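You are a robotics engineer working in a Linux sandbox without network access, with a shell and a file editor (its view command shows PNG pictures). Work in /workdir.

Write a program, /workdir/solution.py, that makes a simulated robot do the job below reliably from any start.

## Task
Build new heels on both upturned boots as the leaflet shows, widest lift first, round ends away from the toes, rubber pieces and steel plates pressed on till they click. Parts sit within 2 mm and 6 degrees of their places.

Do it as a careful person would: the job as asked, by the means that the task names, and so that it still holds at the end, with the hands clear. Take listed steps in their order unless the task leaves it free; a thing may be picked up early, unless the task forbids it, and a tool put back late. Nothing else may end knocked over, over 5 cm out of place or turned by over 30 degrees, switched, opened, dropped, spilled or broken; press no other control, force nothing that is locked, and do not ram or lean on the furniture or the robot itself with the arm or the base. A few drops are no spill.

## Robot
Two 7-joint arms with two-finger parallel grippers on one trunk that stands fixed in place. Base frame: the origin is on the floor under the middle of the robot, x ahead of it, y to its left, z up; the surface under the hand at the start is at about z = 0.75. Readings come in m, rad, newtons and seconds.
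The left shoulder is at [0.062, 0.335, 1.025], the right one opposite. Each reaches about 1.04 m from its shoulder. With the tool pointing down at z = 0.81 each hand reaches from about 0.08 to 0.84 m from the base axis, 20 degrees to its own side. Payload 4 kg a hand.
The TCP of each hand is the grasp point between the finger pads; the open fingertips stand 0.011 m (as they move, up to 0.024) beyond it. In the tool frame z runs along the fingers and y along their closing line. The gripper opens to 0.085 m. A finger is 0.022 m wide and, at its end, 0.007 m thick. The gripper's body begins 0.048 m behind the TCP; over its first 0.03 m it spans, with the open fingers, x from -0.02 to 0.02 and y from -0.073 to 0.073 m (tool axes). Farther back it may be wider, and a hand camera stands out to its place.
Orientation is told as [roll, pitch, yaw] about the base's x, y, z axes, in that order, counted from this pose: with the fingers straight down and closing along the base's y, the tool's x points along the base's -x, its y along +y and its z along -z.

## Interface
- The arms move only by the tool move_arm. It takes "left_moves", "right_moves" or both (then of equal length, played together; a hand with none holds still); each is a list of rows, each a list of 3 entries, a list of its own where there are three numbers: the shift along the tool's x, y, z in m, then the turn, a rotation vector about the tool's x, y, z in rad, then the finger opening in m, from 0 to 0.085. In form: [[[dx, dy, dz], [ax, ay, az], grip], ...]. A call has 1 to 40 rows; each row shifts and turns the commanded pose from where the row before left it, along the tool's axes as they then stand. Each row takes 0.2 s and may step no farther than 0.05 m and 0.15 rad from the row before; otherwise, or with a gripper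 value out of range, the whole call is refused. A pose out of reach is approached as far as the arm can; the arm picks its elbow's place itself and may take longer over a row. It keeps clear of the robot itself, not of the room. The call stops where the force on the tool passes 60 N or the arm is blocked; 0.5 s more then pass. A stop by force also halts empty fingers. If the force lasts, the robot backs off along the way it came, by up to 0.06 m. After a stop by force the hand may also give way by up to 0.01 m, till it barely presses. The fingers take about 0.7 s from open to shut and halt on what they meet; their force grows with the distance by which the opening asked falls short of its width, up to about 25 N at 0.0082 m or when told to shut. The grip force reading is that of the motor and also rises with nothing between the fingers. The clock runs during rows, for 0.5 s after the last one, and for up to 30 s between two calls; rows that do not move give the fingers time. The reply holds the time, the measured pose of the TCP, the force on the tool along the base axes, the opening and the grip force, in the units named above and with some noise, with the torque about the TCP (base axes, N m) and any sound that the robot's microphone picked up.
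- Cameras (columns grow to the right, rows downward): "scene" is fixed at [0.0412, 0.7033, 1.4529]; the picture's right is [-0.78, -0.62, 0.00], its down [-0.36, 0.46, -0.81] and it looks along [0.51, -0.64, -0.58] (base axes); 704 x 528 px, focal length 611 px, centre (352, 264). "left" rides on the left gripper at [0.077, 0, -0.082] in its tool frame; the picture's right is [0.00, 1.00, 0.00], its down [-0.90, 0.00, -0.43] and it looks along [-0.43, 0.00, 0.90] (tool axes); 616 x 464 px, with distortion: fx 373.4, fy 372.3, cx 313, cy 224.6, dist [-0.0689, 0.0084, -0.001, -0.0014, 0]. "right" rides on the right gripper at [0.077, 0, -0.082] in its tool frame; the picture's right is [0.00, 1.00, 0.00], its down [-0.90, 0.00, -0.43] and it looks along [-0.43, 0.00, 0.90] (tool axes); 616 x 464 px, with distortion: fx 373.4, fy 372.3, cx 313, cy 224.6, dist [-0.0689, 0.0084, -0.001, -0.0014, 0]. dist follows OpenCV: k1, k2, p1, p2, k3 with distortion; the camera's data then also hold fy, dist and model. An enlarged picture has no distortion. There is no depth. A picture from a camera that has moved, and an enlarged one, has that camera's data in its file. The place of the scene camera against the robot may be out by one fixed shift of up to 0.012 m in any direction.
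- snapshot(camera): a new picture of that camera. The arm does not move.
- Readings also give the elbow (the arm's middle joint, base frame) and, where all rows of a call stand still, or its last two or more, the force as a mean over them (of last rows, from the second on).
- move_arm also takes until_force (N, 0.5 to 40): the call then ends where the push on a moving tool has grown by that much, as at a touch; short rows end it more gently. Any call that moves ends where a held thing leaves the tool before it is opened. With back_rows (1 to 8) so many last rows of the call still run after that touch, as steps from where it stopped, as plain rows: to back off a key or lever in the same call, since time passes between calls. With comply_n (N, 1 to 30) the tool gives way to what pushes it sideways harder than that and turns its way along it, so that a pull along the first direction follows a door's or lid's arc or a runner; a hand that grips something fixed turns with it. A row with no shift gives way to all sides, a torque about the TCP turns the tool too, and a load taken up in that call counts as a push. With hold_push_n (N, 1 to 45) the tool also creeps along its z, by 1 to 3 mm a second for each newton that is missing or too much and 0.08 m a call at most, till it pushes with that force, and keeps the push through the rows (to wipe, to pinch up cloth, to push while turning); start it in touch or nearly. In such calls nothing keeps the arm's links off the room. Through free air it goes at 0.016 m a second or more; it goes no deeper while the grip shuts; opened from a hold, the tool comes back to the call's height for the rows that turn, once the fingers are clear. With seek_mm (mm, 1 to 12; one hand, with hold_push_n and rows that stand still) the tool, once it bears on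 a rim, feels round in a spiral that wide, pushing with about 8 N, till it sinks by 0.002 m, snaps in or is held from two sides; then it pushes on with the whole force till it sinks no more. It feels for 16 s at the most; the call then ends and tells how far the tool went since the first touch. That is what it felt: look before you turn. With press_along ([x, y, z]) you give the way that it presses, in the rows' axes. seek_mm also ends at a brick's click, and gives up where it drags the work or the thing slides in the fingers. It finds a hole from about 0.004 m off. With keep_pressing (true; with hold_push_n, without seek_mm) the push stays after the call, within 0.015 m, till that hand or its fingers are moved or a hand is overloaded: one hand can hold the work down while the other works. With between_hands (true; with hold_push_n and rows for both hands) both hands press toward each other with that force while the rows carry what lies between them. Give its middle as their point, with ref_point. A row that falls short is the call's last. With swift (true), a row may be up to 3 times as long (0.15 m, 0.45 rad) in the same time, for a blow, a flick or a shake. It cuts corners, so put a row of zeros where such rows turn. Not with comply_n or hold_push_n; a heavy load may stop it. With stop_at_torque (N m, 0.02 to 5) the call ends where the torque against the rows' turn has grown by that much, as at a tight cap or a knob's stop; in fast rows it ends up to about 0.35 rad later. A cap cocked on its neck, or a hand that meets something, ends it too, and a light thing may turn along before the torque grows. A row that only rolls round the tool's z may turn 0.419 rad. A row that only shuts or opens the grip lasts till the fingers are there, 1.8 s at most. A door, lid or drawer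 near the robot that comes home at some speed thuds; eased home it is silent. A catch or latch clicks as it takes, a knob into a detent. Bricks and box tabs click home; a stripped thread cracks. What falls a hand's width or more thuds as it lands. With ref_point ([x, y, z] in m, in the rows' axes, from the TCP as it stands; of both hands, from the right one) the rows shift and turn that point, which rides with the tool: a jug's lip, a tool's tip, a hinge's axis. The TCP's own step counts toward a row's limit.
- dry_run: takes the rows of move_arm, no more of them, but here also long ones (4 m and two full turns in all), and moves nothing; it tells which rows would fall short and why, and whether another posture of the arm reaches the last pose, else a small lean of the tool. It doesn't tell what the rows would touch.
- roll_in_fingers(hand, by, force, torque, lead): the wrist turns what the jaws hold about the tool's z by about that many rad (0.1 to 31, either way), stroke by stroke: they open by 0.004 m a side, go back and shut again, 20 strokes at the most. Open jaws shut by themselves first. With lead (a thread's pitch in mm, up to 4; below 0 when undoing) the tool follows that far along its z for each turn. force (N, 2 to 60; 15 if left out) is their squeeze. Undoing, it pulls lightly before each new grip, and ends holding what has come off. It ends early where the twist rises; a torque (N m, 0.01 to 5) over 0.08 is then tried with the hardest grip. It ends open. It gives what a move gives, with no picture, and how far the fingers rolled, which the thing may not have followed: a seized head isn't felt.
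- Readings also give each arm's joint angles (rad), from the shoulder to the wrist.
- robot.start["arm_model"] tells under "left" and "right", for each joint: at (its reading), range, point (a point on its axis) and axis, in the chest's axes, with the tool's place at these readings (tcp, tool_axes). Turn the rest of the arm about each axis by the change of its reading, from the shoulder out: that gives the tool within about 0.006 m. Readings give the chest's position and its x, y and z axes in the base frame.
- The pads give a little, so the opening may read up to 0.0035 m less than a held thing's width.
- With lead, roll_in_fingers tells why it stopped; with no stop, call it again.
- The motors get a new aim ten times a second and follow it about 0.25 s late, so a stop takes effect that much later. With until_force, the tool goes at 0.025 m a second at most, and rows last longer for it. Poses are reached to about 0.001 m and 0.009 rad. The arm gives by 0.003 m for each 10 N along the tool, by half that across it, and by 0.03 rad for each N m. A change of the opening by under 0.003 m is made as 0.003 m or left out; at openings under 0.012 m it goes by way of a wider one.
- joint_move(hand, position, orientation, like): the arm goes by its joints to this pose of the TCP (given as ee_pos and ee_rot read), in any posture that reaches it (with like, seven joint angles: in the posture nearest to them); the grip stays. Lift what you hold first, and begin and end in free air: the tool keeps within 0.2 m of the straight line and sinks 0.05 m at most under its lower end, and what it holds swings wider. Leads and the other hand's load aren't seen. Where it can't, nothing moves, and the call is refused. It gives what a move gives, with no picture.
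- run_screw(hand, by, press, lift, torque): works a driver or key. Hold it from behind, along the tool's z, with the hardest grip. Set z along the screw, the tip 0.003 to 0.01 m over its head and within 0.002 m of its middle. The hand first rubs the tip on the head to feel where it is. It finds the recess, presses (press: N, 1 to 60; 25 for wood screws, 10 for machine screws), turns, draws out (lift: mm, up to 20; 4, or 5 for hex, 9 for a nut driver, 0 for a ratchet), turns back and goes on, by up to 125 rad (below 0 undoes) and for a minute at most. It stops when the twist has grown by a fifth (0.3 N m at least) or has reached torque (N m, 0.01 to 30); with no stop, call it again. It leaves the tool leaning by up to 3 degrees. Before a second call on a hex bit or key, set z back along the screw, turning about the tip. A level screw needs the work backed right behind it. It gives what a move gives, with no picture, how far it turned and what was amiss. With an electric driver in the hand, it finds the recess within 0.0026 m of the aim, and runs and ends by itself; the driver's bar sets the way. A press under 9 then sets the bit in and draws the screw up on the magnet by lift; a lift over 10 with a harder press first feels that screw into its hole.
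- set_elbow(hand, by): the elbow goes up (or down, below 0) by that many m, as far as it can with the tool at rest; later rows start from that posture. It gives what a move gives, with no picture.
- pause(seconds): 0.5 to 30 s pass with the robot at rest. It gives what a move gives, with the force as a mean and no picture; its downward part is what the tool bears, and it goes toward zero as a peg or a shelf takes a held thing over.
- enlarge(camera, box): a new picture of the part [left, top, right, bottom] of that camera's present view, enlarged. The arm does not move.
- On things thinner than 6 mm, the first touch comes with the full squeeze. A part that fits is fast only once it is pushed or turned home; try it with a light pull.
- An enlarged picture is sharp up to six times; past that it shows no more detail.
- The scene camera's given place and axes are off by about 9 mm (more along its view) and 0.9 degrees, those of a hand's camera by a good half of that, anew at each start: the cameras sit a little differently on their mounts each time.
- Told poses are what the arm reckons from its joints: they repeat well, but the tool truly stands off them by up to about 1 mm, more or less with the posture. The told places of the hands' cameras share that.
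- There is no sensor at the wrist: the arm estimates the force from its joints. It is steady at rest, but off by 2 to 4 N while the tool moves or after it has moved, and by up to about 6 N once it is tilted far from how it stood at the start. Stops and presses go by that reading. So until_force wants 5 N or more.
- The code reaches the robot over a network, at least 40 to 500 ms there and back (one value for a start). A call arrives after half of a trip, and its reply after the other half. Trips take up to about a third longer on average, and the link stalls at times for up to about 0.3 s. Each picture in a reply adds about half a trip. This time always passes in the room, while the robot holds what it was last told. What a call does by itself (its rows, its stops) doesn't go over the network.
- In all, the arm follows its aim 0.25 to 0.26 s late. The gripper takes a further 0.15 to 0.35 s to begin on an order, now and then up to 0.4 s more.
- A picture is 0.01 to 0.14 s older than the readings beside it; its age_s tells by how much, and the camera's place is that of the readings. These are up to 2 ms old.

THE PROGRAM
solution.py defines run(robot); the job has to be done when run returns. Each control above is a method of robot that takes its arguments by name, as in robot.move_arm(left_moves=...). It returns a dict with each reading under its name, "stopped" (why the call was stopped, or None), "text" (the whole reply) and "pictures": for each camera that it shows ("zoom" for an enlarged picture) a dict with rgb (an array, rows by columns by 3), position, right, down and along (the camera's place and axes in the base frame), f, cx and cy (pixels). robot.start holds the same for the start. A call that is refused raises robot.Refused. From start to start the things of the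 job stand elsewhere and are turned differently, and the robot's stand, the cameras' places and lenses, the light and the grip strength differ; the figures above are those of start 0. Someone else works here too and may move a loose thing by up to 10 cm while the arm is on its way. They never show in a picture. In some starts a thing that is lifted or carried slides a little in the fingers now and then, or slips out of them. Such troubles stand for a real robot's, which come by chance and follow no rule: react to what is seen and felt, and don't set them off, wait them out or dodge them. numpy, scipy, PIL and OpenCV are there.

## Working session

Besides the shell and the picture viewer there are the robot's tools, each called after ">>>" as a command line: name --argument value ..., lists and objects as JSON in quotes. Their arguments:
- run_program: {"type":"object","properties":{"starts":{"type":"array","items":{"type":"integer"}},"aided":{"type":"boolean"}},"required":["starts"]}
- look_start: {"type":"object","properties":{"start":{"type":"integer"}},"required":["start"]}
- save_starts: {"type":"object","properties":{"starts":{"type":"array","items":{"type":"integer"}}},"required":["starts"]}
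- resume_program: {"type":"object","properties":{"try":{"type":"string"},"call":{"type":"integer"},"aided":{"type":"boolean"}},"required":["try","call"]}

Start 0 reads:
time_s: 0.0
left_ee_pos: [0.3287, 0.1826, 1.182]
left_ee_rot: [0.0, 0.0, 0.0]
left_contact_force: [0.0, 0.0, 0.0]
left_torque: [0.0, 0.0, 0.0]
left_width: 0.0852
left_grasp_force: 0.0
left_joint angles: [0.389, -0.007, -0.108, 1.431, 0.0, 1.717, 2.646]
left_elbow: [0.0591, 0.336, 1.446]
right_ee_pos: [0.4326, -0.1557, 1.1141]
right_ee_rot: [0.0, 0.0, 0.0]
right_contact_force: [0.0, 0.0, 0.0]
right_torque: [0.0, 0.0, 0.0]
right_width: 0.0852
right_grasp_force: 0.1
right_joint angles: [0.012, 0.284, -0.588, 1.356, 0.155, 1.548, 2.555]
right_elbow: [0.174, -0.3351, 1.4302]
chest position: [0.0, -0.0, 1.0249]
chest axes: [[1.0, -0.0002, 0.0], [0.0002, 1.0, 0.0], [0.0, 0.0, 1.0]]
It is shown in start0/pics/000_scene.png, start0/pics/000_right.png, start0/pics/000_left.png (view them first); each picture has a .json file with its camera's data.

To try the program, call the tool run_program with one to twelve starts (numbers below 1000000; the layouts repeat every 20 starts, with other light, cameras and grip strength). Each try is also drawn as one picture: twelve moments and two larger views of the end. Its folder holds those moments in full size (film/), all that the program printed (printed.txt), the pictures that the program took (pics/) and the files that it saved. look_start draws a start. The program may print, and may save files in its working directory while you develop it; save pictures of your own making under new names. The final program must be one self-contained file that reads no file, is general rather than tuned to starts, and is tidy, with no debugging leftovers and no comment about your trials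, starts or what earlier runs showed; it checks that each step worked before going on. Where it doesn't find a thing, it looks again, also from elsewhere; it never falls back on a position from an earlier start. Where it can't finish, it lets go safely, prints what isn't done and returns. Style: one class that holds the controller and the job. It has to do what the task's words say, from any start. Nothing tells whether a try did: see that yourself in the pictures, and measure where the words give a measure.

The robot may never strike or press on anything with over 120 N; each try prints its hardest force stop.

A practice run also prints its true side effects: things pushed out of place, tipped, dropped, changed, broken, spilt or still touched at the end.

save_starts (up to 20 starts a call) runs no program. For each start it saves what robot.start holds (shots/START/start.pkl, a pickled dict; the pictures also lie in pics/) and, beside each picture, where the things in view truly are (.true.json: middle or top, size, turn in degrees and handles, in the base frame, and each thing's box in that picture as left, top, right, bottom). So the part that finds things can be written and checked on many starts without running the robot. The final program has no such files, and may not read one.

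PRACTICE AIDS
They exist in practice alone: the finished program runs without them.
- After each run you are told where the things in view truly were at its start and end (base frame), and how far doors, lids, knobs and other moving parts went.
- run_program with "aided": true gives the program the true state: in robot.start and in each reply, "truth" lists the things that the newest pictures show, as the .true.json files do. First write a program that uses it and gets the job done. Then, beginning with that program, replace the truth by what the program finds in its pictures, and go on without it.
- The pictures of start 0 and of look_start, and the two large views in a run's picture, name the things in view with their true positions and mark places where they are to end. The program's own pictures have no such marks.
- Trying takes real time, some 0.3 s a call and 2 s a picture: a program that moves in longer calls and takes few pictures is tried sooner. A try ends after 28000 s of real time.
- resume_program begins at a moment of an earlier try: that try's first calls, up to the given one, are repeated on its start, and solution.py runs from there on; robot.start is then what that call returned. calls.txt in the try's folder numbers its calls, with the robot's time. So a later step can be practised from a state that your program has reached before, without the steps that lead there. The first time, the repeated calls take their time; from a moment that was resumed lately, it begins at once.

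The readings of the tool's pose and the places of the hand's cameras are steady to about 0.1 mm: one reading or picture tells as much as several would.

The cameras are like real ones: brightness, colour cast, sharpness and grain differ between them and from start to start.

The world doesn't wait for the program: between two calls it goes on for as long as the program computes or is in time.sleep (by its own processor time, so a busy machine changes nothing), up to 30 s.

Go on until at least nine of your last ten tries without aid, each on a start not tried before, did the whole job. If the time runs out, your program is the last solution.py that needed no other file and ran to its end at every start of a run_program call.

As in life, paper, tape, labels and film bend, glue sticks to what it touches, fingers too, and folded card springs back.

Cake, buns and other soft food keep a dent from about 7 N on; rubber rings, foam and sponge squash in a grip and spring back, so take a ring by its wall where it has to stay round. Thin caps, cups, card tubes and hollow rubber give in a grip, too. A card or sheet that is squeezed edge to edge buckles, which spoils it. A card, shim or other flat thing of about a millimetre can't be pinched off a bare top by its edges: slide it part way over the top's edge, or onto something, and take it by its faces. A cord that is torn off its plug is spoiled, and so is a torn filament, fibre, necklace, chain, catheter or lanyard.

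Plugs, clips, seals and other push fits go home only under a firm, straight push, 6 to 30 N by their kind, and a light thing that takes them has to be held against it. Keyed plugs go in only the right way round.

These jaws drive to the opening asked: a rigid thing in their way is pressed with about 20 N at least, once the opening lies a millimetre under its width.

```bash
cd /workdir; ls -laR . | head -50; cat start0/pics/*.json; nproc; free -g
```

```text
.:
total 16
drwxr-xr-x  4 agent agent 4096 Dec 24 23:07 .
drwxr-xr-x 22 root  root  4096 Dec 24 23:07 ..
drwxr-xr-x  2 agent agent 4096 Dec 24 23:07 pics
drwxr-xr-x  3 agent agent 4096 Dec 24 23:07 start0

./pics:
total 8
drwxr-xr-x 2 agent agent 4096 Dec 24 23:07 .
drwxr-xr-x 4 agent agent 4096 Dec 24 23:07 ..

./start0:
total 12
drwxr-xr-x 3 agent agent 4096 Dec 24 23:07 .
drwxr-xr-x 4 agent agent 4096 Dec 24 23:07 ..
drwxr-xr-x 2 agent agent 4096 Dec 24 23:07 pics

./start0/pics:
total 1332
drwxr-xr-x 2 agent agent   4096 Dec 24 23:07 .
drwxr-xr-x 3 agent agent   4096 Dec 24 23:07 ..
-rw-r--r-- 1 agent agent    271 Jan  1  1970 000_left.json
-rw-r--r-- 1 agent agent 382755 Jan  1  1970 000_left.png
-rw-r--r-- 1 agent agent    272 Jan  1  1970 000_right.json
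-rw-r--r-- 1 agent agent 384200 Jan  1  1970 000_right.png
-rw-r--r-- 1 agent agent    199 Jan  1  1970 000_scene.json
-rw-r--r-- 1 agent agent 571682 Jan  1  1970 000_scene.png
{"position": [0.252, 0.1825, 1.2635], "right": [0.0, 1.0, -0.0007], "down": [0.9031, 0.0003, 0.4294], "along": [0.4294, -0.0007, -0.9031], "f": 373.4, "cx": 313.0, "cy": 224.6, "fy": 372.3, "dist": [-0.0689, 0.0084, -0.001, -0.0014, 0], "model": "radial", "age_s": 0.054}{"position": [0.3549, -0.1557, 1.1954], "right": [-0.0, 1.0, -0.0004], "down": [0.903, 0.0002, 0.4295], "along": [0.4295, -0.0004, -0.903], "f": 373.4, "cx": 313.0, "cy": 224.6, "fy": 372.3, "dist": [-0.0689, 0.0084, -0.001, -0.0014, 0], "model": "radial", "age_s": 0.028}{"position": [0.0412, 0.7033, 1.4529], "right": [-0.7817, -0.6237, 0.0], "down": [-0.3635, 0.4556, -0.8126], "along": [0.5068, -0.6352, -0.5829], "f": 611.0, "cx": 352.0, "cy": 264.0, "age_s": 0.069}2
               total        used        free      shared  buff/cache   available
Mem:               3           0           3           0           0           3
Swap:              0           0           0
```

View /workdir/start0/pics/000_scene.png

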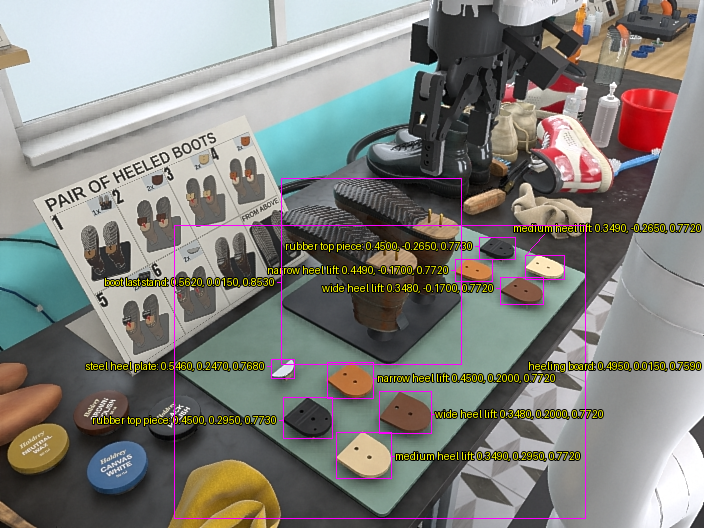

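View /workdir/start0/pics/000_right.png

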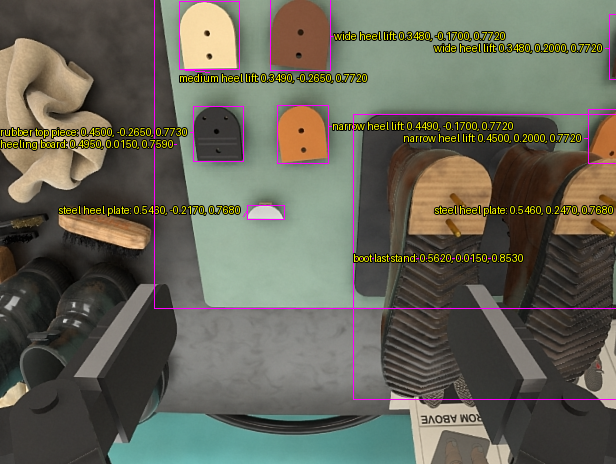

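View /workdir/start0/pics/000_left.png

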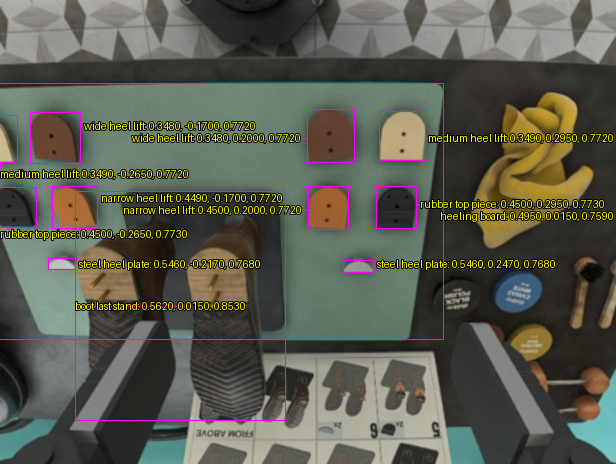

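>>> save_starts --starts '[0,1,2,3,4,5,6,7,8,9,10,11,12,13,14,15,16,17,18,19]'

```text
shots/0: start.pkl, pics/000_scene.true.json, pics/000_right.true.json, pics/000_left.true.json
shots/1: start.pkl, pics/000_scene.true.json, pics/000_right.true.json, pics/000_left.true.json
shots/2: start.pkl, pics/000_scene.true.json, pics/000_right.true.json, pics/000_left.true.json
shots/3: start.pkl, pics/000_scene.true.json, pics/000_right.true.json, pics/000_left.true.json
shots/4: start.pkl, pics/000_scene.true.json, pics/000_right.true.json, pics/000_left.true.json
shots/5: start.pkl, pics/000_scene.true.json, pics/000_right.true.json, pics/000_left.true.json
shots/6: start.pkl, pics/000_scene.true.json, pics/000_right.true.json, pics/000_left.true.json
shots/7: start.pkl, pics/000_scene.true.json, pics/000_right.true.json, pics/000_left.true.json
shots/8: start.pkl, pics/000_scene.true.json, pics/000_right.true.json, pics/000_left.true.json
shots/9: start.pkl, pics/000_scene.true.json, pics/000_right.true.json, pics/000_left.true.json
shots/10: start.pkl, pics/000_scene.true.json, pics/000_right.true.json, pics/000_left.true.json
shots/11: start.pkl, pics/000_scene.true.json, pics/000_right.true.json, pics/000_left.true.json
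shots/12: start.pkl, pics/000_scene.true.json, pics/000_right.true.json, pics/000_left.true.json
shots/13: start.pkl, pics/000_scene.true.json, pics/000_right.true.json, pics/000_left.true.json
shots/14: start.pkl, pics/000_scene.true.json, pics/000_right.true.json, pics/000_left.true.json
shots/15: start.pkl, pics/000_scene.true.json, pics/000_right.true.json, pics/000_left.true.json
shots/16: start.pkl, pics/000_scene.true.json, pics/000_right.true.json, pics/000_left.true.json
shots/17: start.pkl, pics/000_scene.true.json, pics/000_right.true.json, pics/000_left.true.json
shots/18: start.pkl, pics/000_scene.true.json, pics/000_right.true.json, pics/000_left.true.json
shots/19: start.pkl, pics/000_scene.true.json, pics/000_right.true.json, pics/000_left.true.json
```

>>> look_start --start 1

```text
time_s: 0.0
left_ee_pos: [0.401, 0.2248, 1.1287]
left_ee_rot: [0.0, -0.001, 0.0]
left_contact_force: [0.0, 0.0, 0.0]
left_torque: [0.0, 0.0, 0.0]
left_width: 0.0851
left_grasp_force: 0.1
left_joint angles: [-0.035, 0.119, -0.38, 1.478, 0.044, 1.553, 2.798]
left_elbow: [0.107, 0.337, 1.443]
right_ee_pos: [0.4438, -0.1203, 1.0651]
right_ee_rot: [0.0, 0.002, -0.002]
right_contact_force: [0.0, 0.0, 0.0]
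right_torque: [0.0, 0.0, 0.0]
right_width: 0.0851
right_grasp_force: 0.0
right_joint angles: [0.014, 0.394, -0.726, 1.407, 0.26, 1.44, 2.403]
right_elbow: [0.2181, -0.335, 1.4152]
chest position: [0.0002, -0.0001, 1.0247]
chest axes: [[1.0, -0.0002, 0.0], [0.0002, 1.0, 0.0], [0.0, 0.0, 1.0]]
pictures: runs/002_start1/pics/000_scene.png, runs/002_start1/pics/000_right.png, runs/002_start1/pics/000_left.png
```

```bash
cd /workdir; cat shots/0/pics/000_scene.true.json; echo; cat shots/1/pics/000_left.true.json; echo; python3 -c "
import pickle
d=pickle.load(open('shots/0/start.pkl','rb'))
for k,v in d.items():
    if k!='pictures': print(k,':',v)
for k,v in d['pictures'].items(): print(k,{a:b for a,b in v.items() if a!='rgb'})
"; python3 -c "import cv2,scipy,numpy,sys;print(cv2.__version__,scipy.__version__,numpy.__version__,sys.version)"; pip list 2>/dev/null
```

```text
{"time_s": 0.0, "things": [{"name": "wide heel lift", "centre": [0.348, 0.2, 0.772], "size": [0.059, 0.064, 0.006], "yaw": -84.0, "tilt": 0, "foot_top_z": [0.769, 0.775], "box": [379, 391, 431, 433]}, {"name": "medium heel lift", "centre": [0.349, 0.295, 0.772], "size": [0.056, 0.062, 0.006], "yaw": -90.0, "tilt": 0, "foot_top_z": [0.769, 0.775], "box": [336, 432, 391, 478]}, {"name": "narrow heel lift", "centre": [0.45, 0.2, 0.772], "size": [0.053, 0.061, 0.006], "yaw": -96.0, "tilt": 0, "foot_top_z": [0.769, 0.775], "box": [327, 362, 373, 398]}, {"name": "wide heel lift", "centre": [0.348, -0.17, 0.772], "size": [0.059, 0.064, 0.006], "yaw": -96.0, "tilt": 0, "foot_top_z": [0.769, 0.775], "box": [500, 277, 543, 304]}, {"name": "medium heel lift", "centre": [0.349, -0.265, 0.772], "size": [0.056, 0.062, 0.006], "yaw": -90.0, "tilt": 0, "foot_top_z": [0.769, 0.775], "box": [525, 255, 564, 279]}, {"name":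 "narrow heel lift", "centre": [0.449, -0.17, 0.772], "size": [0.053, 0.061, 0.006], "yaw": -84.0, "tilt": 0, "foot_top_z": [0.769, 0.775], "box": [455, 259, 492, 281]}, {"name": "rubber top piece", "centre": [0.45, 0.295, 0.773], "size": [0.052, 0.06, 0.008], "yaw": -90.0, "tilt": 0, "foot_top_z": [0.769, 0.777], "box": [283, 397, 332, 438]}, {"name": "steel heel plate", "centre": [0.546, 0.247, 0.768], "size": [0.046, 0.019, 0.009], "yaw": -90.0, "tilt": 0, "foot_top_z": [0.764, 0.773], "box": [271, 359, 294, 378]}, {"name": "rubber top piece", "centre": [0.45, -0.265, 0.773], "size": [0.052, 0.06, 0.008], "yaw": -90.0, "tilt": 0, "foot_top_z": [0.769, 0.777], "box": [479, 237, 515, 259]}, {"name": "steel heel plate", "centre": [0.546, -0.217, 0.768], "size": [0.046, 0.019, 0.009], "yaw": -90.0, "tilt": 0, "foot_top_z": [0.764, 0.773]}, {"name": "boot last stand", "centre": [0.562, 0.015, 0.853], "size": [0.23, 0.263, 0.188], "yaw": -90.0, "tilt": 0, "foot_top_z": [0.759, 0.947], "box": [281, 178, 461, 364]}, {"name": "heeling board", "centre": [0.495, 0.015, 0.759], "size": [0.66, 0.42, 0.019], "yaw": -90.0, "tilt": 0, "foot_top_z": [0.75, 0.769], "box": [174, 225, 585, 518]}]}
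{"time_s": 0.0, "things": [{"name": "wide heel lift", "centre": [0.448, 0.2, 0.772], "size": [0.059, 0.064, 0.006], "yaw": -84.0, "tilt": 0, "foot_top_z": [0.769, 0.775], "box": [262, 136, 314, 191]}, {"name": "medium heel lift", "centre": [0.449, 0.295, 0.772], "size": [0.056, 0.062, 0.006], "yaw": -90.0, "tilt": 0, "foot_top_z": [0.769, 0.775], "box": [341, 137, 389, 189]}, {"name": "narrow heel lift", "centre": [0.55, 0.2, 0.772], "size": [0.053, 0.061, 0.006], "yaw": -96.0, "tilt": 0, "foot_top_z": [0.769, 0.775], "box": [267, 215, 309, 260]}, {"name": "wide heel lift", "centre": [0.448, -0.17, 0.772], "size": [0.059, 0.064, 0.006], "yaw": -96.0, "tilt": 0, "foot_top_z": [0.769, 0.775], "box": [-20, 139, 23, 192]}, {"name": "medium heel lift", "centre": [0.449, -0.265, 0.772], "size": [0.056, 0.062, 0.006], "yaw": -90.0, "tilt": 0, "foot_top_z": [0.769, 0.775]}, {"name": "narrow heel lift", "centre": [0.549, -0.17, 0.772], "size": [0.053, 0.061, 0.006], "yaw": -84.0, "tilt": 0, "foot_top_z": [0.769, 0.775], "box": [-3, 216, 46, 259]}, {"name": "rubber top piece", "centre": [0.55, 0.295, 0.773], "size": [0.052, 0.06, 0.008], "yaw": -90.0, "tilt": 0, "foot_top_z": [0.769, 0.777], "box": [340, 216, 381, 259]}, {"name": "steel heel plate", "centre": [0.646, 0.247, 0.768], "size": [0.046, 0.019, 0.009], "yaw": -90.0, "tilt": 0, "foot_top_z": [0.764, 0.773], "box": [308, 291, 339, 303]}, {"name": "rubber top piece", "centre": [0.55, -0.265, 0.773], "size": [0.052, 0.06, 0.008], "yaw": -90.0, "tilt": 0, "foot_top_z": [0.769, 0.777]}, {"name": "steel heel plate", "centre": [0.646, -0.217, 0.768], "size": [0.046, 0.019, 0.009], "yaw": -90.0, "tilt": 0, "foot_top_z": [0.764, 0.773], "box": [-2, 288, 22, 300]}, {"name": "boot last stand", "centre": [0.662, 0.015, 0.853], "size":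 [0.23, 0.263, 0.188], "yaw": -90.0, "tilt": 0, "foot_top_z": [0.759, 0.947], "box": [6, 221, 250, 465]}, {"name": "heeling board", "centre": [0.595, 0.015, 0.759], "size": [0.66, 0.42, 0.019], "yaw": -90.0, "tilt": 0, "foot_top_z": [0.75, 0.769], "box": [-19, 106, 408, 371]}]}
stopped : None
text : time_s: 0.0
left_ee_pos: [0.3287, 0.1826, 1.182]
left_ee_rot: [0.0, 0.0, 0.0]
left_contact_force: [0.0, 0.0, 0.0]
left_torque: [0.0, 0.0, 0.0]
left_width: 0.0852
left_grasp_force: 0.0
left_joint angles: [0.389, -0.007, -0.108, 1.431, 0.0, 1.717, 2.646]
left_elbow: [0.0591, 0.336, 1.446]
right_ee_pos: [0.4326, -0.1557, 1.1141]
right_ee_rot: [0.0, 0.0, 0.0]
right_contact_force: [0.0, 0.0, 0.0]
right_torque: [0.0, 0.0, 0.0]
right_width: 0.0852
right_grasp_force: 0.1
right_joint angles: [0.012, 0.284, -0.588, 1.356, 0.155, 1.548, 2.555]
right_elbow: [0.174, -0.3351, 1.4302]
chest position: [0.0, -0.0, 1.0249]
chest axes: [[1.0, -0.0002, 0.0], [0.0002, 1.0, 0.0], [0.0, 0.0, 1.0]]
time_s : 0.0
left_ee_pos : [0.3287, 0.1826, 1.182]
left_ee_rot : [0.0, 0.0, 0.0]
left_contact_force : [0.0, 0.0, 0.0]
left_torque : [0.0, 0.0, 0.0]
left_width : 0.0852
left_grasp_force : 0.0
left_joint angles : [0.389, -0.007, -0.108, 1.431, 0.0, 1.717, 2.646]
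left_elbow : [0.0591, 0.336, 1.446]
right_ee_pos : [0.4326, -0.1557, 1.1141]
right_ee_rot : [0.0, 0.0, 0.0]
right_contact_force : [0.0, 0.0, 0.0]
right_torque : [0.0, 0.0, 0.0]
right_width : 0.0852
right_grasp_force : 0.1
right_joint angles : [0.012, 0.284, -0.588, 1.356, 0.155, 1.548, 2.555]
right_elbow : [0.174, -0.3351, 1.4302]
chest position : [0.0, -0.0, 1.0249]
chest axes : [[1.0, -0.0002, 0.0], [0.0002, 1.0, 0.0], [0.0, 0.0, 1.0]]
arm_model : {'left': {'at': [0.38851, -0.0075, -0.10734, 1.43134, -0.00087, 1.71793, 2.64592], 'range': [[-3.05433, 3.05433], [-2.19911, 2.19911], [-3.05433, 3.05433], [0.03491, 2.53073], [-3.05433, 3.05433], [-2.04204, 2.04204], [-3.05433, 3.05433]], 'point': [[0.06, 0.33, -0.1284], [0.062, 0.335, 0.0], [0.063, 0.3415, 0.2104], [0.0585, 0.3365, 0.4207], [0.2368, 0.2327, 0.4512], [0.3289, 0.1827, 0.4667], [0.3288, 0.1825, 0.2993]], 'axis': [[0.0, 0.0, -1.0], [0.3789, 0.9255, 0.0], [-0.0069, 0.0028, 1.0], [0.4759, 0.8795, 0.0008], [0.87, -0.4709, 0.1463], [0.476, 0.8794, 0.0], [-0.0004, 0.0002, -1.0]], 'slides': [False, False, False, False, False, False, False], 'tcp': [0.3287, 0.1826, 0.1572], 'tool_axes': [[-1.0, 0.0005, 0.0004], [0.0005, 1.0, 0.0002], [-0.0004, 0.0002, -1.0]]}, 'right': {'at': [0.01274, 0.28379, -0.58765, 1.35542, 0.15551, 1.54811, 2.55586], 'range': [[-3.05433, 3.05433], [-2.19911, 2.19911], [-3.05433, 3.05433], [0.03491, 2.53073], [-3.05433, 3.05433], [-2.04204, 2.04204], [-3.05433, 3.05433]], 'point': [[0.06, -0.33, -0.1284], [0.0601, -0.3354, 0.0], [0.1191, -0.341, 0.202], [0.1745, -0.335, 0.4049], [0.3447, -0.2146, 0.4012], [0.4329, -0.1559, 0.3988], [0.4328, -0.1557, 0.2314]], 'axis': [[0.0, 0.0, 1.0], [-0.0128, 0.9999, 0.0], [-0.28, -0.0036, -0.96], [-0.5429, 0.8253, 0.1552], [-0.8333, -0.5524, 0.0225], [-0.5525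, 0.8335, 0.0004], [0.0001, -0.0004, 1.0]], 'slides': [False, False, False, False, False, False, False], 'tcp': [0.4328, -0.1557, 0.0893], 'tool_axes': [[-1.0, 0.0003, 0.0001], [0.0003, 1.0, 0.0004], [-0.0001, 0.0004, -1.0]]}}
scene {'position': array([0.0412, 0.7033, 1.4529]), 'right': array([-0.7817, -0.6237,  0.    ]), 'down': array([-0.3635,  0.4556, -0.8126]), 'along': array([ 0.5068, -0.6352, -0.5829]), 'f': 611.0, 'cx': 352.0, 'cy': 264.0, 'age_s': 0.069}
right {'position': array([ 0.3549, -0.1557,  1.1954]), 'right': array([-0.e+00,  1.e+00, -4.e-04]), 'down': array([9.030e-01, 2.000e-04, 4.295e-01]), 'along': array([ 4.295e-01, -4.000e-04, -9.030e-01]), 'f': 373.4, 'cx': 313.0, 'cy': 224.6, 'fy': 372.3, 'dist': array([-0.0689,  0.0084, -0.001 , -0.0014,  0.    ]), 'model': 'radial', 'age_s': 0.028}
left {'position': array([0.252 , 0.1825, 1.2635]), 'right': array([ 0.e+00,  1.e+00, -7.e-04]), 'down': array([9.031e-01, 3.000e-04, 4.294e-01]), 'along': array([ 4.294e-01, -7.000e-04, -9.031e-01]), 'f': 373.4, 'cx': 313.0, 'cy': 224.6, 'fy': 372.3, 'dist': array([-0.0689,  0.0084, -0.001 , -0.0014,  0.    ]), 'model': 'radial', 'age_s': 0.054}
4.12.0 1.16.1 2.3.5 3.13.15 (main, Aug  5 2026, 12:25:43) [GCC 15.3.0]
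```

```bash
cd /workdir; cat > mont.py <<'E'
import sys,cv2,numpy as np
def mont(ims,cols,size=None):
    if size: ims=[cv2.resize(i,size,interpolation=cv2.INTER_AREA) for i in ims]
    h=max(i.shape[0] for i in ims);w=max(i.shape[1] for i in ims)
    rows=(len(ims)+cols-1)//cols
    o=np.zeros((rows*h,cols*w,3),np.uint8)
    for k,i in enumerate(ims):
        if i.ndim==2: i=cv2.cvtColor(i,cv2.COLOR_GRAY2BGR)
        o[k//cols*h:k//cols*h+i.shape[0],k%cols*w:k%cols*w+i.shape[1]]=i
    return o
if __name__=='__main__':
    out=sys.argv[1];cols=int(sys.argv[2]);sc=float(sys.argv[3])
    ims=[cv2.imread(f) for f in sys.argv[4:]]
    ims=[cv2.resize(i,None,fx=sc,fy=sc,interpolation=cv2.INTER_AREA if sc<1 else cv2.INTER_CUBIC) for i in ims]
    cv2.imwrite(out,mont(ims,cols))
E
mkdir -p v; python3 mont.py v/a.jpg 4 0.7 $(for i in $(seq 0 11); do echo shots/$i/pics/000_scene.png; done);  python3 mont.py v/b.jpg 4 0.7 $(for i in $(seq 12 19); do echo shots/$i/pics/000_scene.png; done)
```

```text
(no output)
```

View /workdir/v/a.jpg

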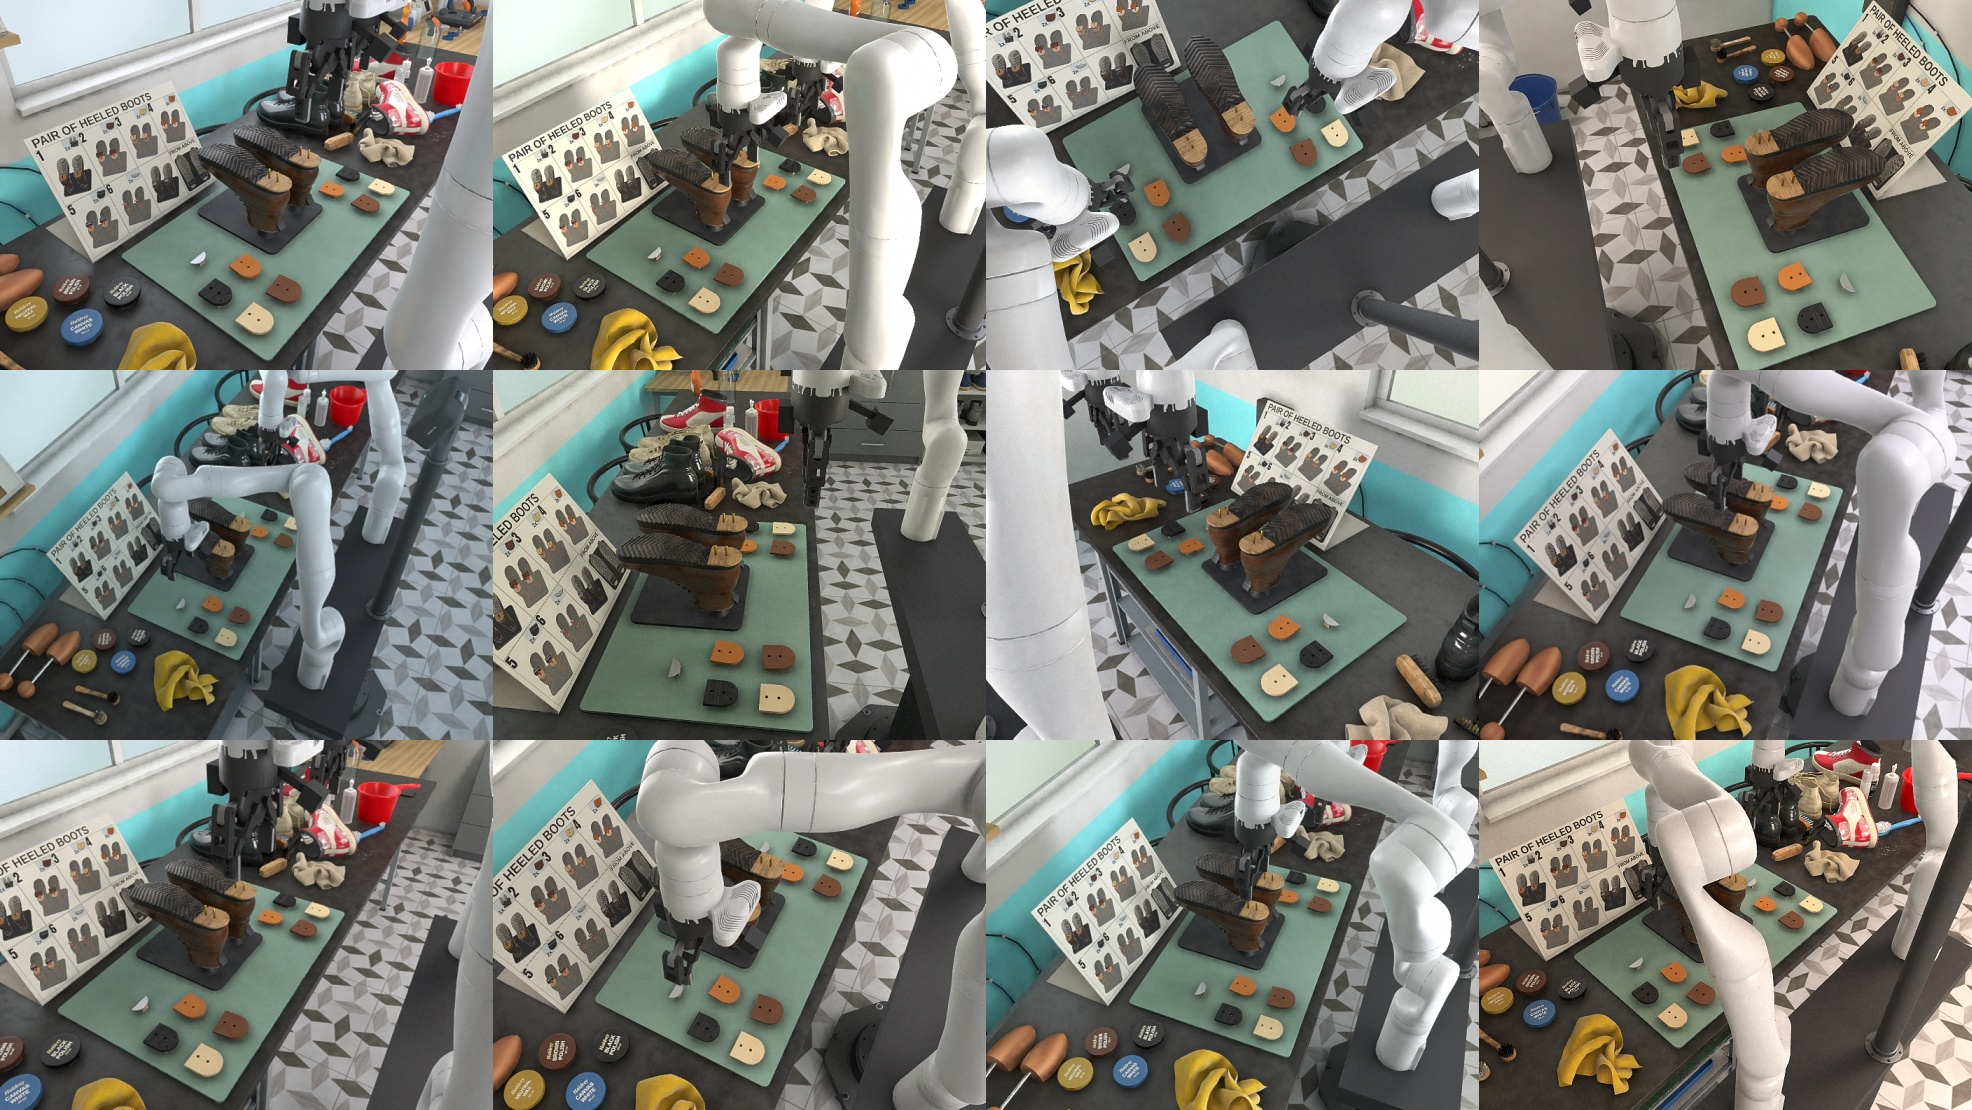

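View /workdir/v/b.jpg

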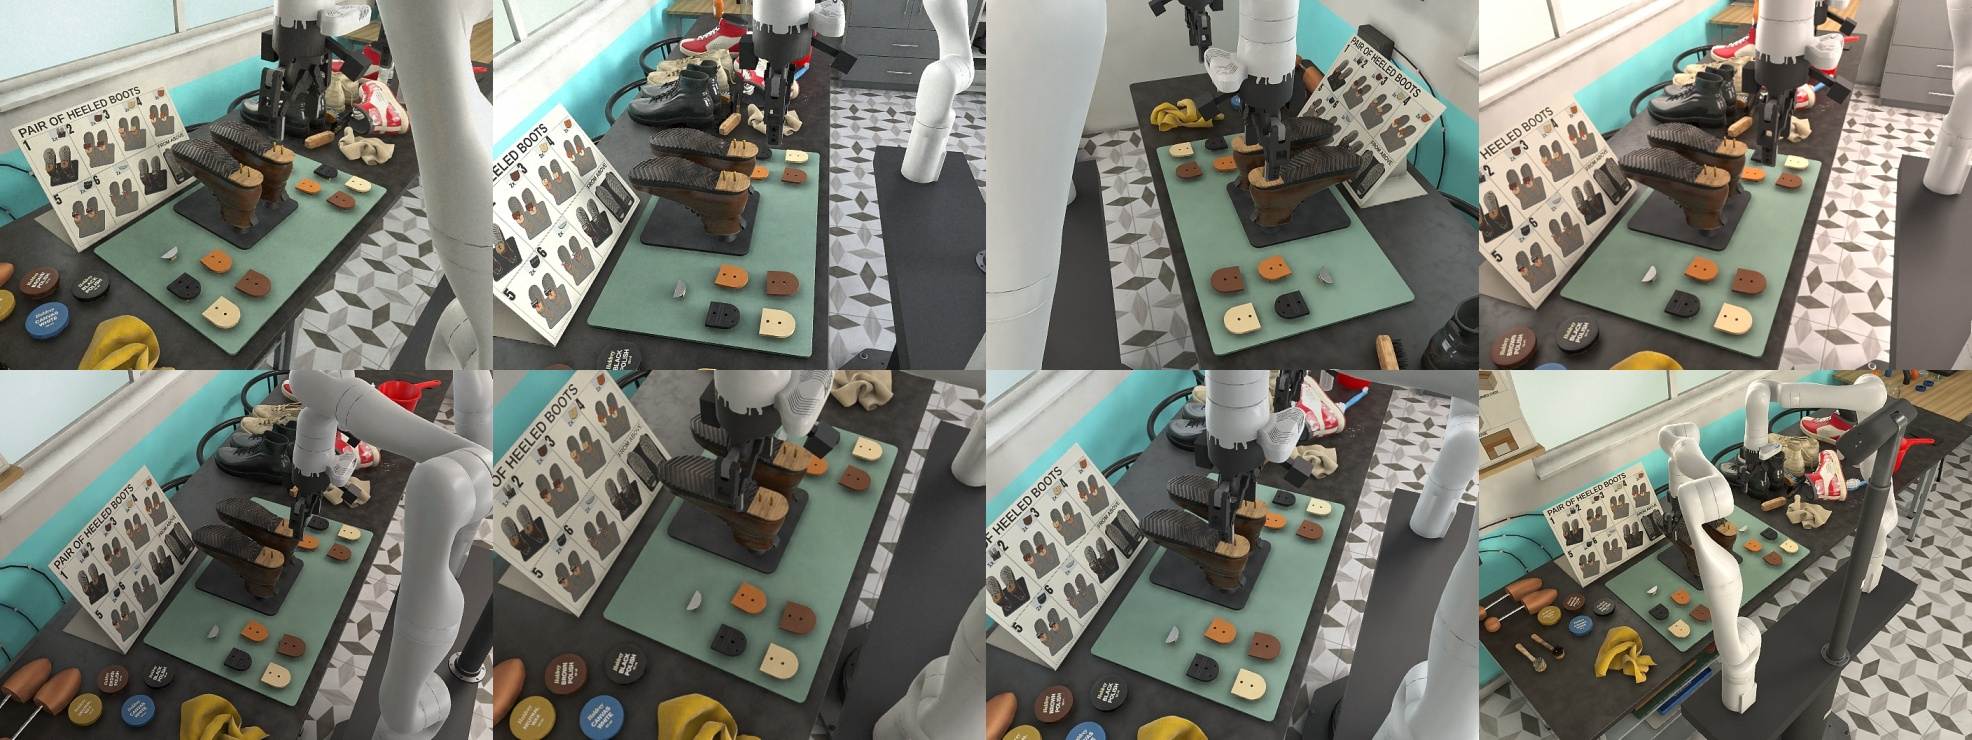

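```bash
cd /workdir; cat > tr.py <<'E'
import json,pickle,numpy as np
def truth(s):
    seen={}
    for c in ['scene','left','right']:
        for t in json.load(open(f'shots/{s}/pics/000_{c}.true.json'))['things']:
            seen[(t['name'],tuple(t['centre']))]=t
    return list(seen.values())
if __name__=='__main__':
  for s in range(20):
    T=truth(s); d=pickle.load(open(f'shots/{s}/start.pkl','rb'))
    b=[t for t in T if t['name']=='heeling board'][0]; st=[t for t in T if t['name']=='boot last stand'][0]
    print(s,'board',b['centre'],b['yaw'],'stand',st['centre'],st['yaw'],st['size'],'L',d['left_ee_pos'],d['left_ee_rot'],'R',d['right_ee_pos'],d['right_ee_rot'],d['chest position'])
    a=np.radians(b['yaw']+90);R=np.array([[np.cos(a),np.sin(a)],[-np.sin(a),np.cos(a)]])
    print('    ',[(t['name'][:3],(R@(np.array(t['centre'][:2])-b['centre'][:2])*1000).round().astype(int).tolist(),round(t['yaw']-b['yaw'])) for t in sorted(T,key=lambda t:(t['name'],t['centre'][1]))])
    print('    ',[(k,v['f'],v['cx'],v['cy'],v['rgb'].shape,v.get('dist')) for k,v in d['pictures'].items()])
E
python3 tr.py; python3 mont.py v/a.jpg 4 0.8 $(for i in $(seq 1 8); do echo shots/$i/pics/000_left.png shots/$i/pics/000_right.png; done)
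```

```text
0 board [0.495, 0.015, 0.759] -90.0 stand [0.562, 0.015, 0.853] -90.0 [0.23, 0.263, 0.188] L [0.3287, 0.1826, 1.182] [0.0, 0.0, 0.0] R [0.4326, -0.1557, 1.1141] [0.0, 0.0, 0.0] [0.0, -0.0, 1.0249]
     [('boo', [67, 0], 0), ('hee', [0, 0], 0), ('med', [-146, -280], 0), ('med', [-146, 280], 0), ('nar', [-46, -185], 6), ('nar', [-45, 185], -6), ('rub', [-45, -280], 0), ('rub', [-45, 280], 0), ('ste', [51, -232], 0), ('ste', [51, 232], 0), ('wid', [-147, -185], -6), ('wid', [-147, 185], 6)]
     [('scene', 611.0, 352.0, 264.0, (528, 704, 3), None), ('right', 373.4, 313.0, 224.6, (464, 616, 3), array([-0.0689,  0.0084, -0.001 , -0.0014,  0.    ])), ('left', 373.4, 313.0, 224.6, (464, 616, 3), array([-0.0689,  0.0084, -0.001 , -0.0014,  0.    ]))]
1 board [0.595, 0.015, 0.759] -90.0 stand [0.662, 0.015, 0.853] -90.0 [0.23, 0.263, 0.188] L [0.401, 0.2248, 1.1287] [0.0, -0.001, 0.0] R [0.4438, -0.1203, 1.0651] [0.0, 0.002, -0.002] [0.0002, -0.0001, 1.0247]
     [('boo', [67, 0], 0), ('hee', [0, 0], 0), ('med', [-146, -280], 0), ('med', [-146, 280], 0), ('nar', [-46, -185], 6), ('nar', [-45, 185], -6), ('rub', [-45, -280], 0), ('rub', [-45, 280], 0), ('ste', [51, -232], 0), ('ste', [51, 232], 0), ('wid', [-147, -185], -6), ('wid', [-147, 185], 6)]
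     [('scene', 725.3, 352.0, 264.0, (528, 704, 3), None), ('right', 373.4, 313.0, 224.6, (464, 616, 3), array([-0.0689,  0.0084, -0.001 , -0.0014,  0.    ])), ('left', 373.4, 313.0, 224.6, (464, 616, 3), array([-0.0689,  0.0084, -0.001 , -0.0014,  0.    ]))]
2 board [0.495, 0.115, 0.759] -90.0 stand [0.562, 0.115, 0.853] -90.0 [0.23, 0.263, 0.188] L [0.3924, 0.3764, 1.1557] [0.0, -0.002, 0.0] R [0.3748, -0.0395, 1.138] [0.0, 0.0, -0.002] [0.0001, 0.0, 1.0248]Traceback (most recent call last):
  File "/workdir/tr.py", line 14, in <module>
    print('    ',[(t['name'][:3],(R@(np.array(t['centre'][:2])-b['centre'][:2])*1000).round().astype(int).tolist(),round(t['yaw']-b['yaw'])) for t in sorted(T,key=lambda t:(t['name'],t['centre'][1]))])
                                                                                                                         ~^^^^^^^
KeyError: 'yaw'
```

View /workdir/v/a.jpg

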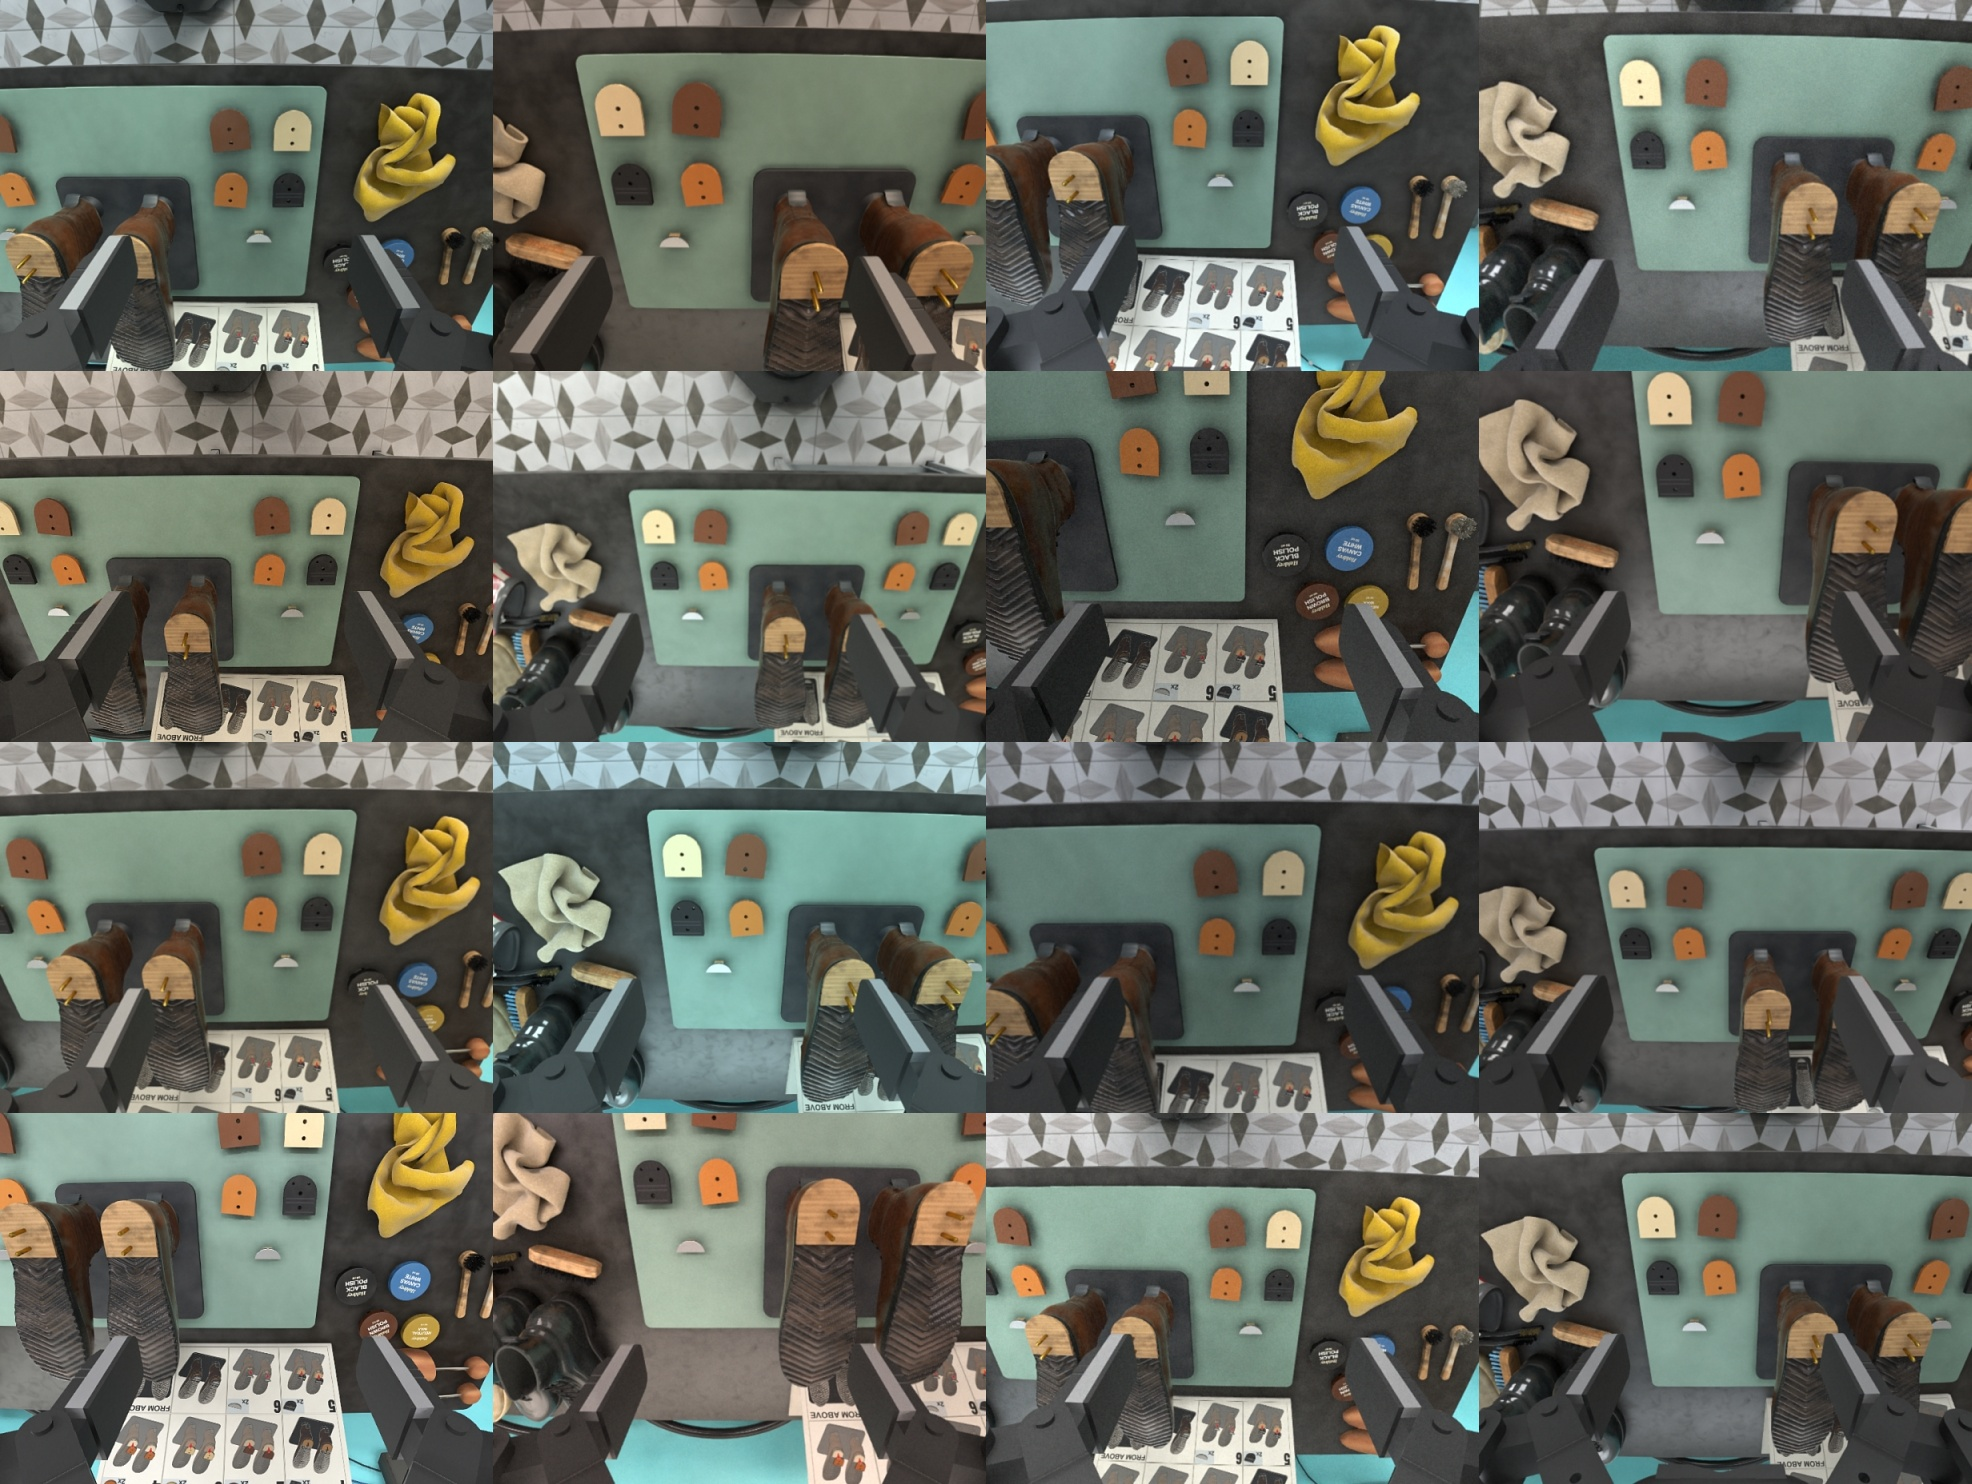

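```bash
cd /workdir; cat > tr.py <<'E'
import json,pickle,numpy as np
def truth(s):
    seen={}
    for c in ['scene','left','right']:
        for t in json.load(open(f'shots/{s}/pics/000_{c}.true.json'))['things']:
            seen[(t['name'],tuple(t['centre']))]=t
    return list(seen.values())
if __name__=='__main__':
  for s in range(20):
    T=truth(s); d=pickle.load(open(f'shots/{s}/start.pkl','rb'))
    b=[t for t in T if t['name']=='heeling board'][0]; st=[t for t in T if t['name']=='boot last stand'][0]
    print(s,'board',b['centre'],b['yaw'],'stand',st['centre'],st['yaw'],'L',d['left_ee_pos'],'R',d['right_ee_pos'],d['chest position'][2], d['pictures']['left']['f'])
    a=np.radians(b['yaw']+90);R=np.array([[np.cos(a),np.sin(a)],[-np.sin(a),np.cos(a)]])
    if s%4==0: print('    ',[(t['name'][:3],(R@(np.array(t['centre'][:2])-b['centre'][:2])*1000).round().astype(int).tolist(),round(t.get('yaw',0)-b['yaw'])) for t in sorted(T,key=lambda t:(t['name'],t['centre'][1]))])
    for t in T:
        if 'yaw' not in t: print('    ',t)
E
python3 tr.py
```

```text
0 board [0.495, 0.015, 0.759] -90.0 stand [0.562, 0.015, 0.853] -90.0 L [0.3287, 0.1826, 1.182] R [0.4326, -0.1557, 1.1141] 1.0249 373.4
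     [('boo', [67, 0], 0), ('hee', [0, 0], 0), ('med', [-146, -280], 0), ('med', [-146, 280], 0), ('nar', [-46, -185], 6), ('nar', [-45, 185], -6), ('rub', [-45, -280], 0), ('rub', [-45, 280], 0), ('ste', [51, -232], 0), ('ste', [51, 232], 0), ('wid', [-147, -185], -6), ('wid', [-147, 185], 6)]
1 board [0.595, 0.015, 0.759] -90.0 stand [0.662, 0.015, 0.853] -90.0 L [0.401, 0.2248, 1.1287] R [0.4438, -0.1203, 1.0651] 1.0247 373.4
2 board [0.495, 0.115, 0.759] -90.0 stand [0.562, 0.115, 0.853] -90.0 L [0.3924, 0.3764, 1.1557] R [0.3748, -0.0395, 1.138] 1.0248 373.4
     {'name': 'yellow duster', 'centre': [0.399, 0.579, 0.767], 'corners': [[0.519, 0.547, 0.761], [0.409, 0.684, 0.751], [0.295, 0.602, 0.765], [0.309, 0.53, 0.759]], 'top_z': 0.812, 'own_corners': [[0.306, 0.613, 0.751], [0.309, 0.53, 0.759], [0.49, 0.577, 0.751], [0.409, 0.684, 0.751]], 'lies_open': 0.28}Traceback (most recent call last):
  File "/workdir/tr.py", line 11, in <module>
    b=[t for t in T if t['name']=='heeling board'][0]; st=[t for t in T if t['name']=='boot last stand'][0]
      ~~~~~~~~~~~~~~~~~~~~~~~~~~~~~~~~~~~~~~~~~~~~^^^
IndexError: list index out of range
```

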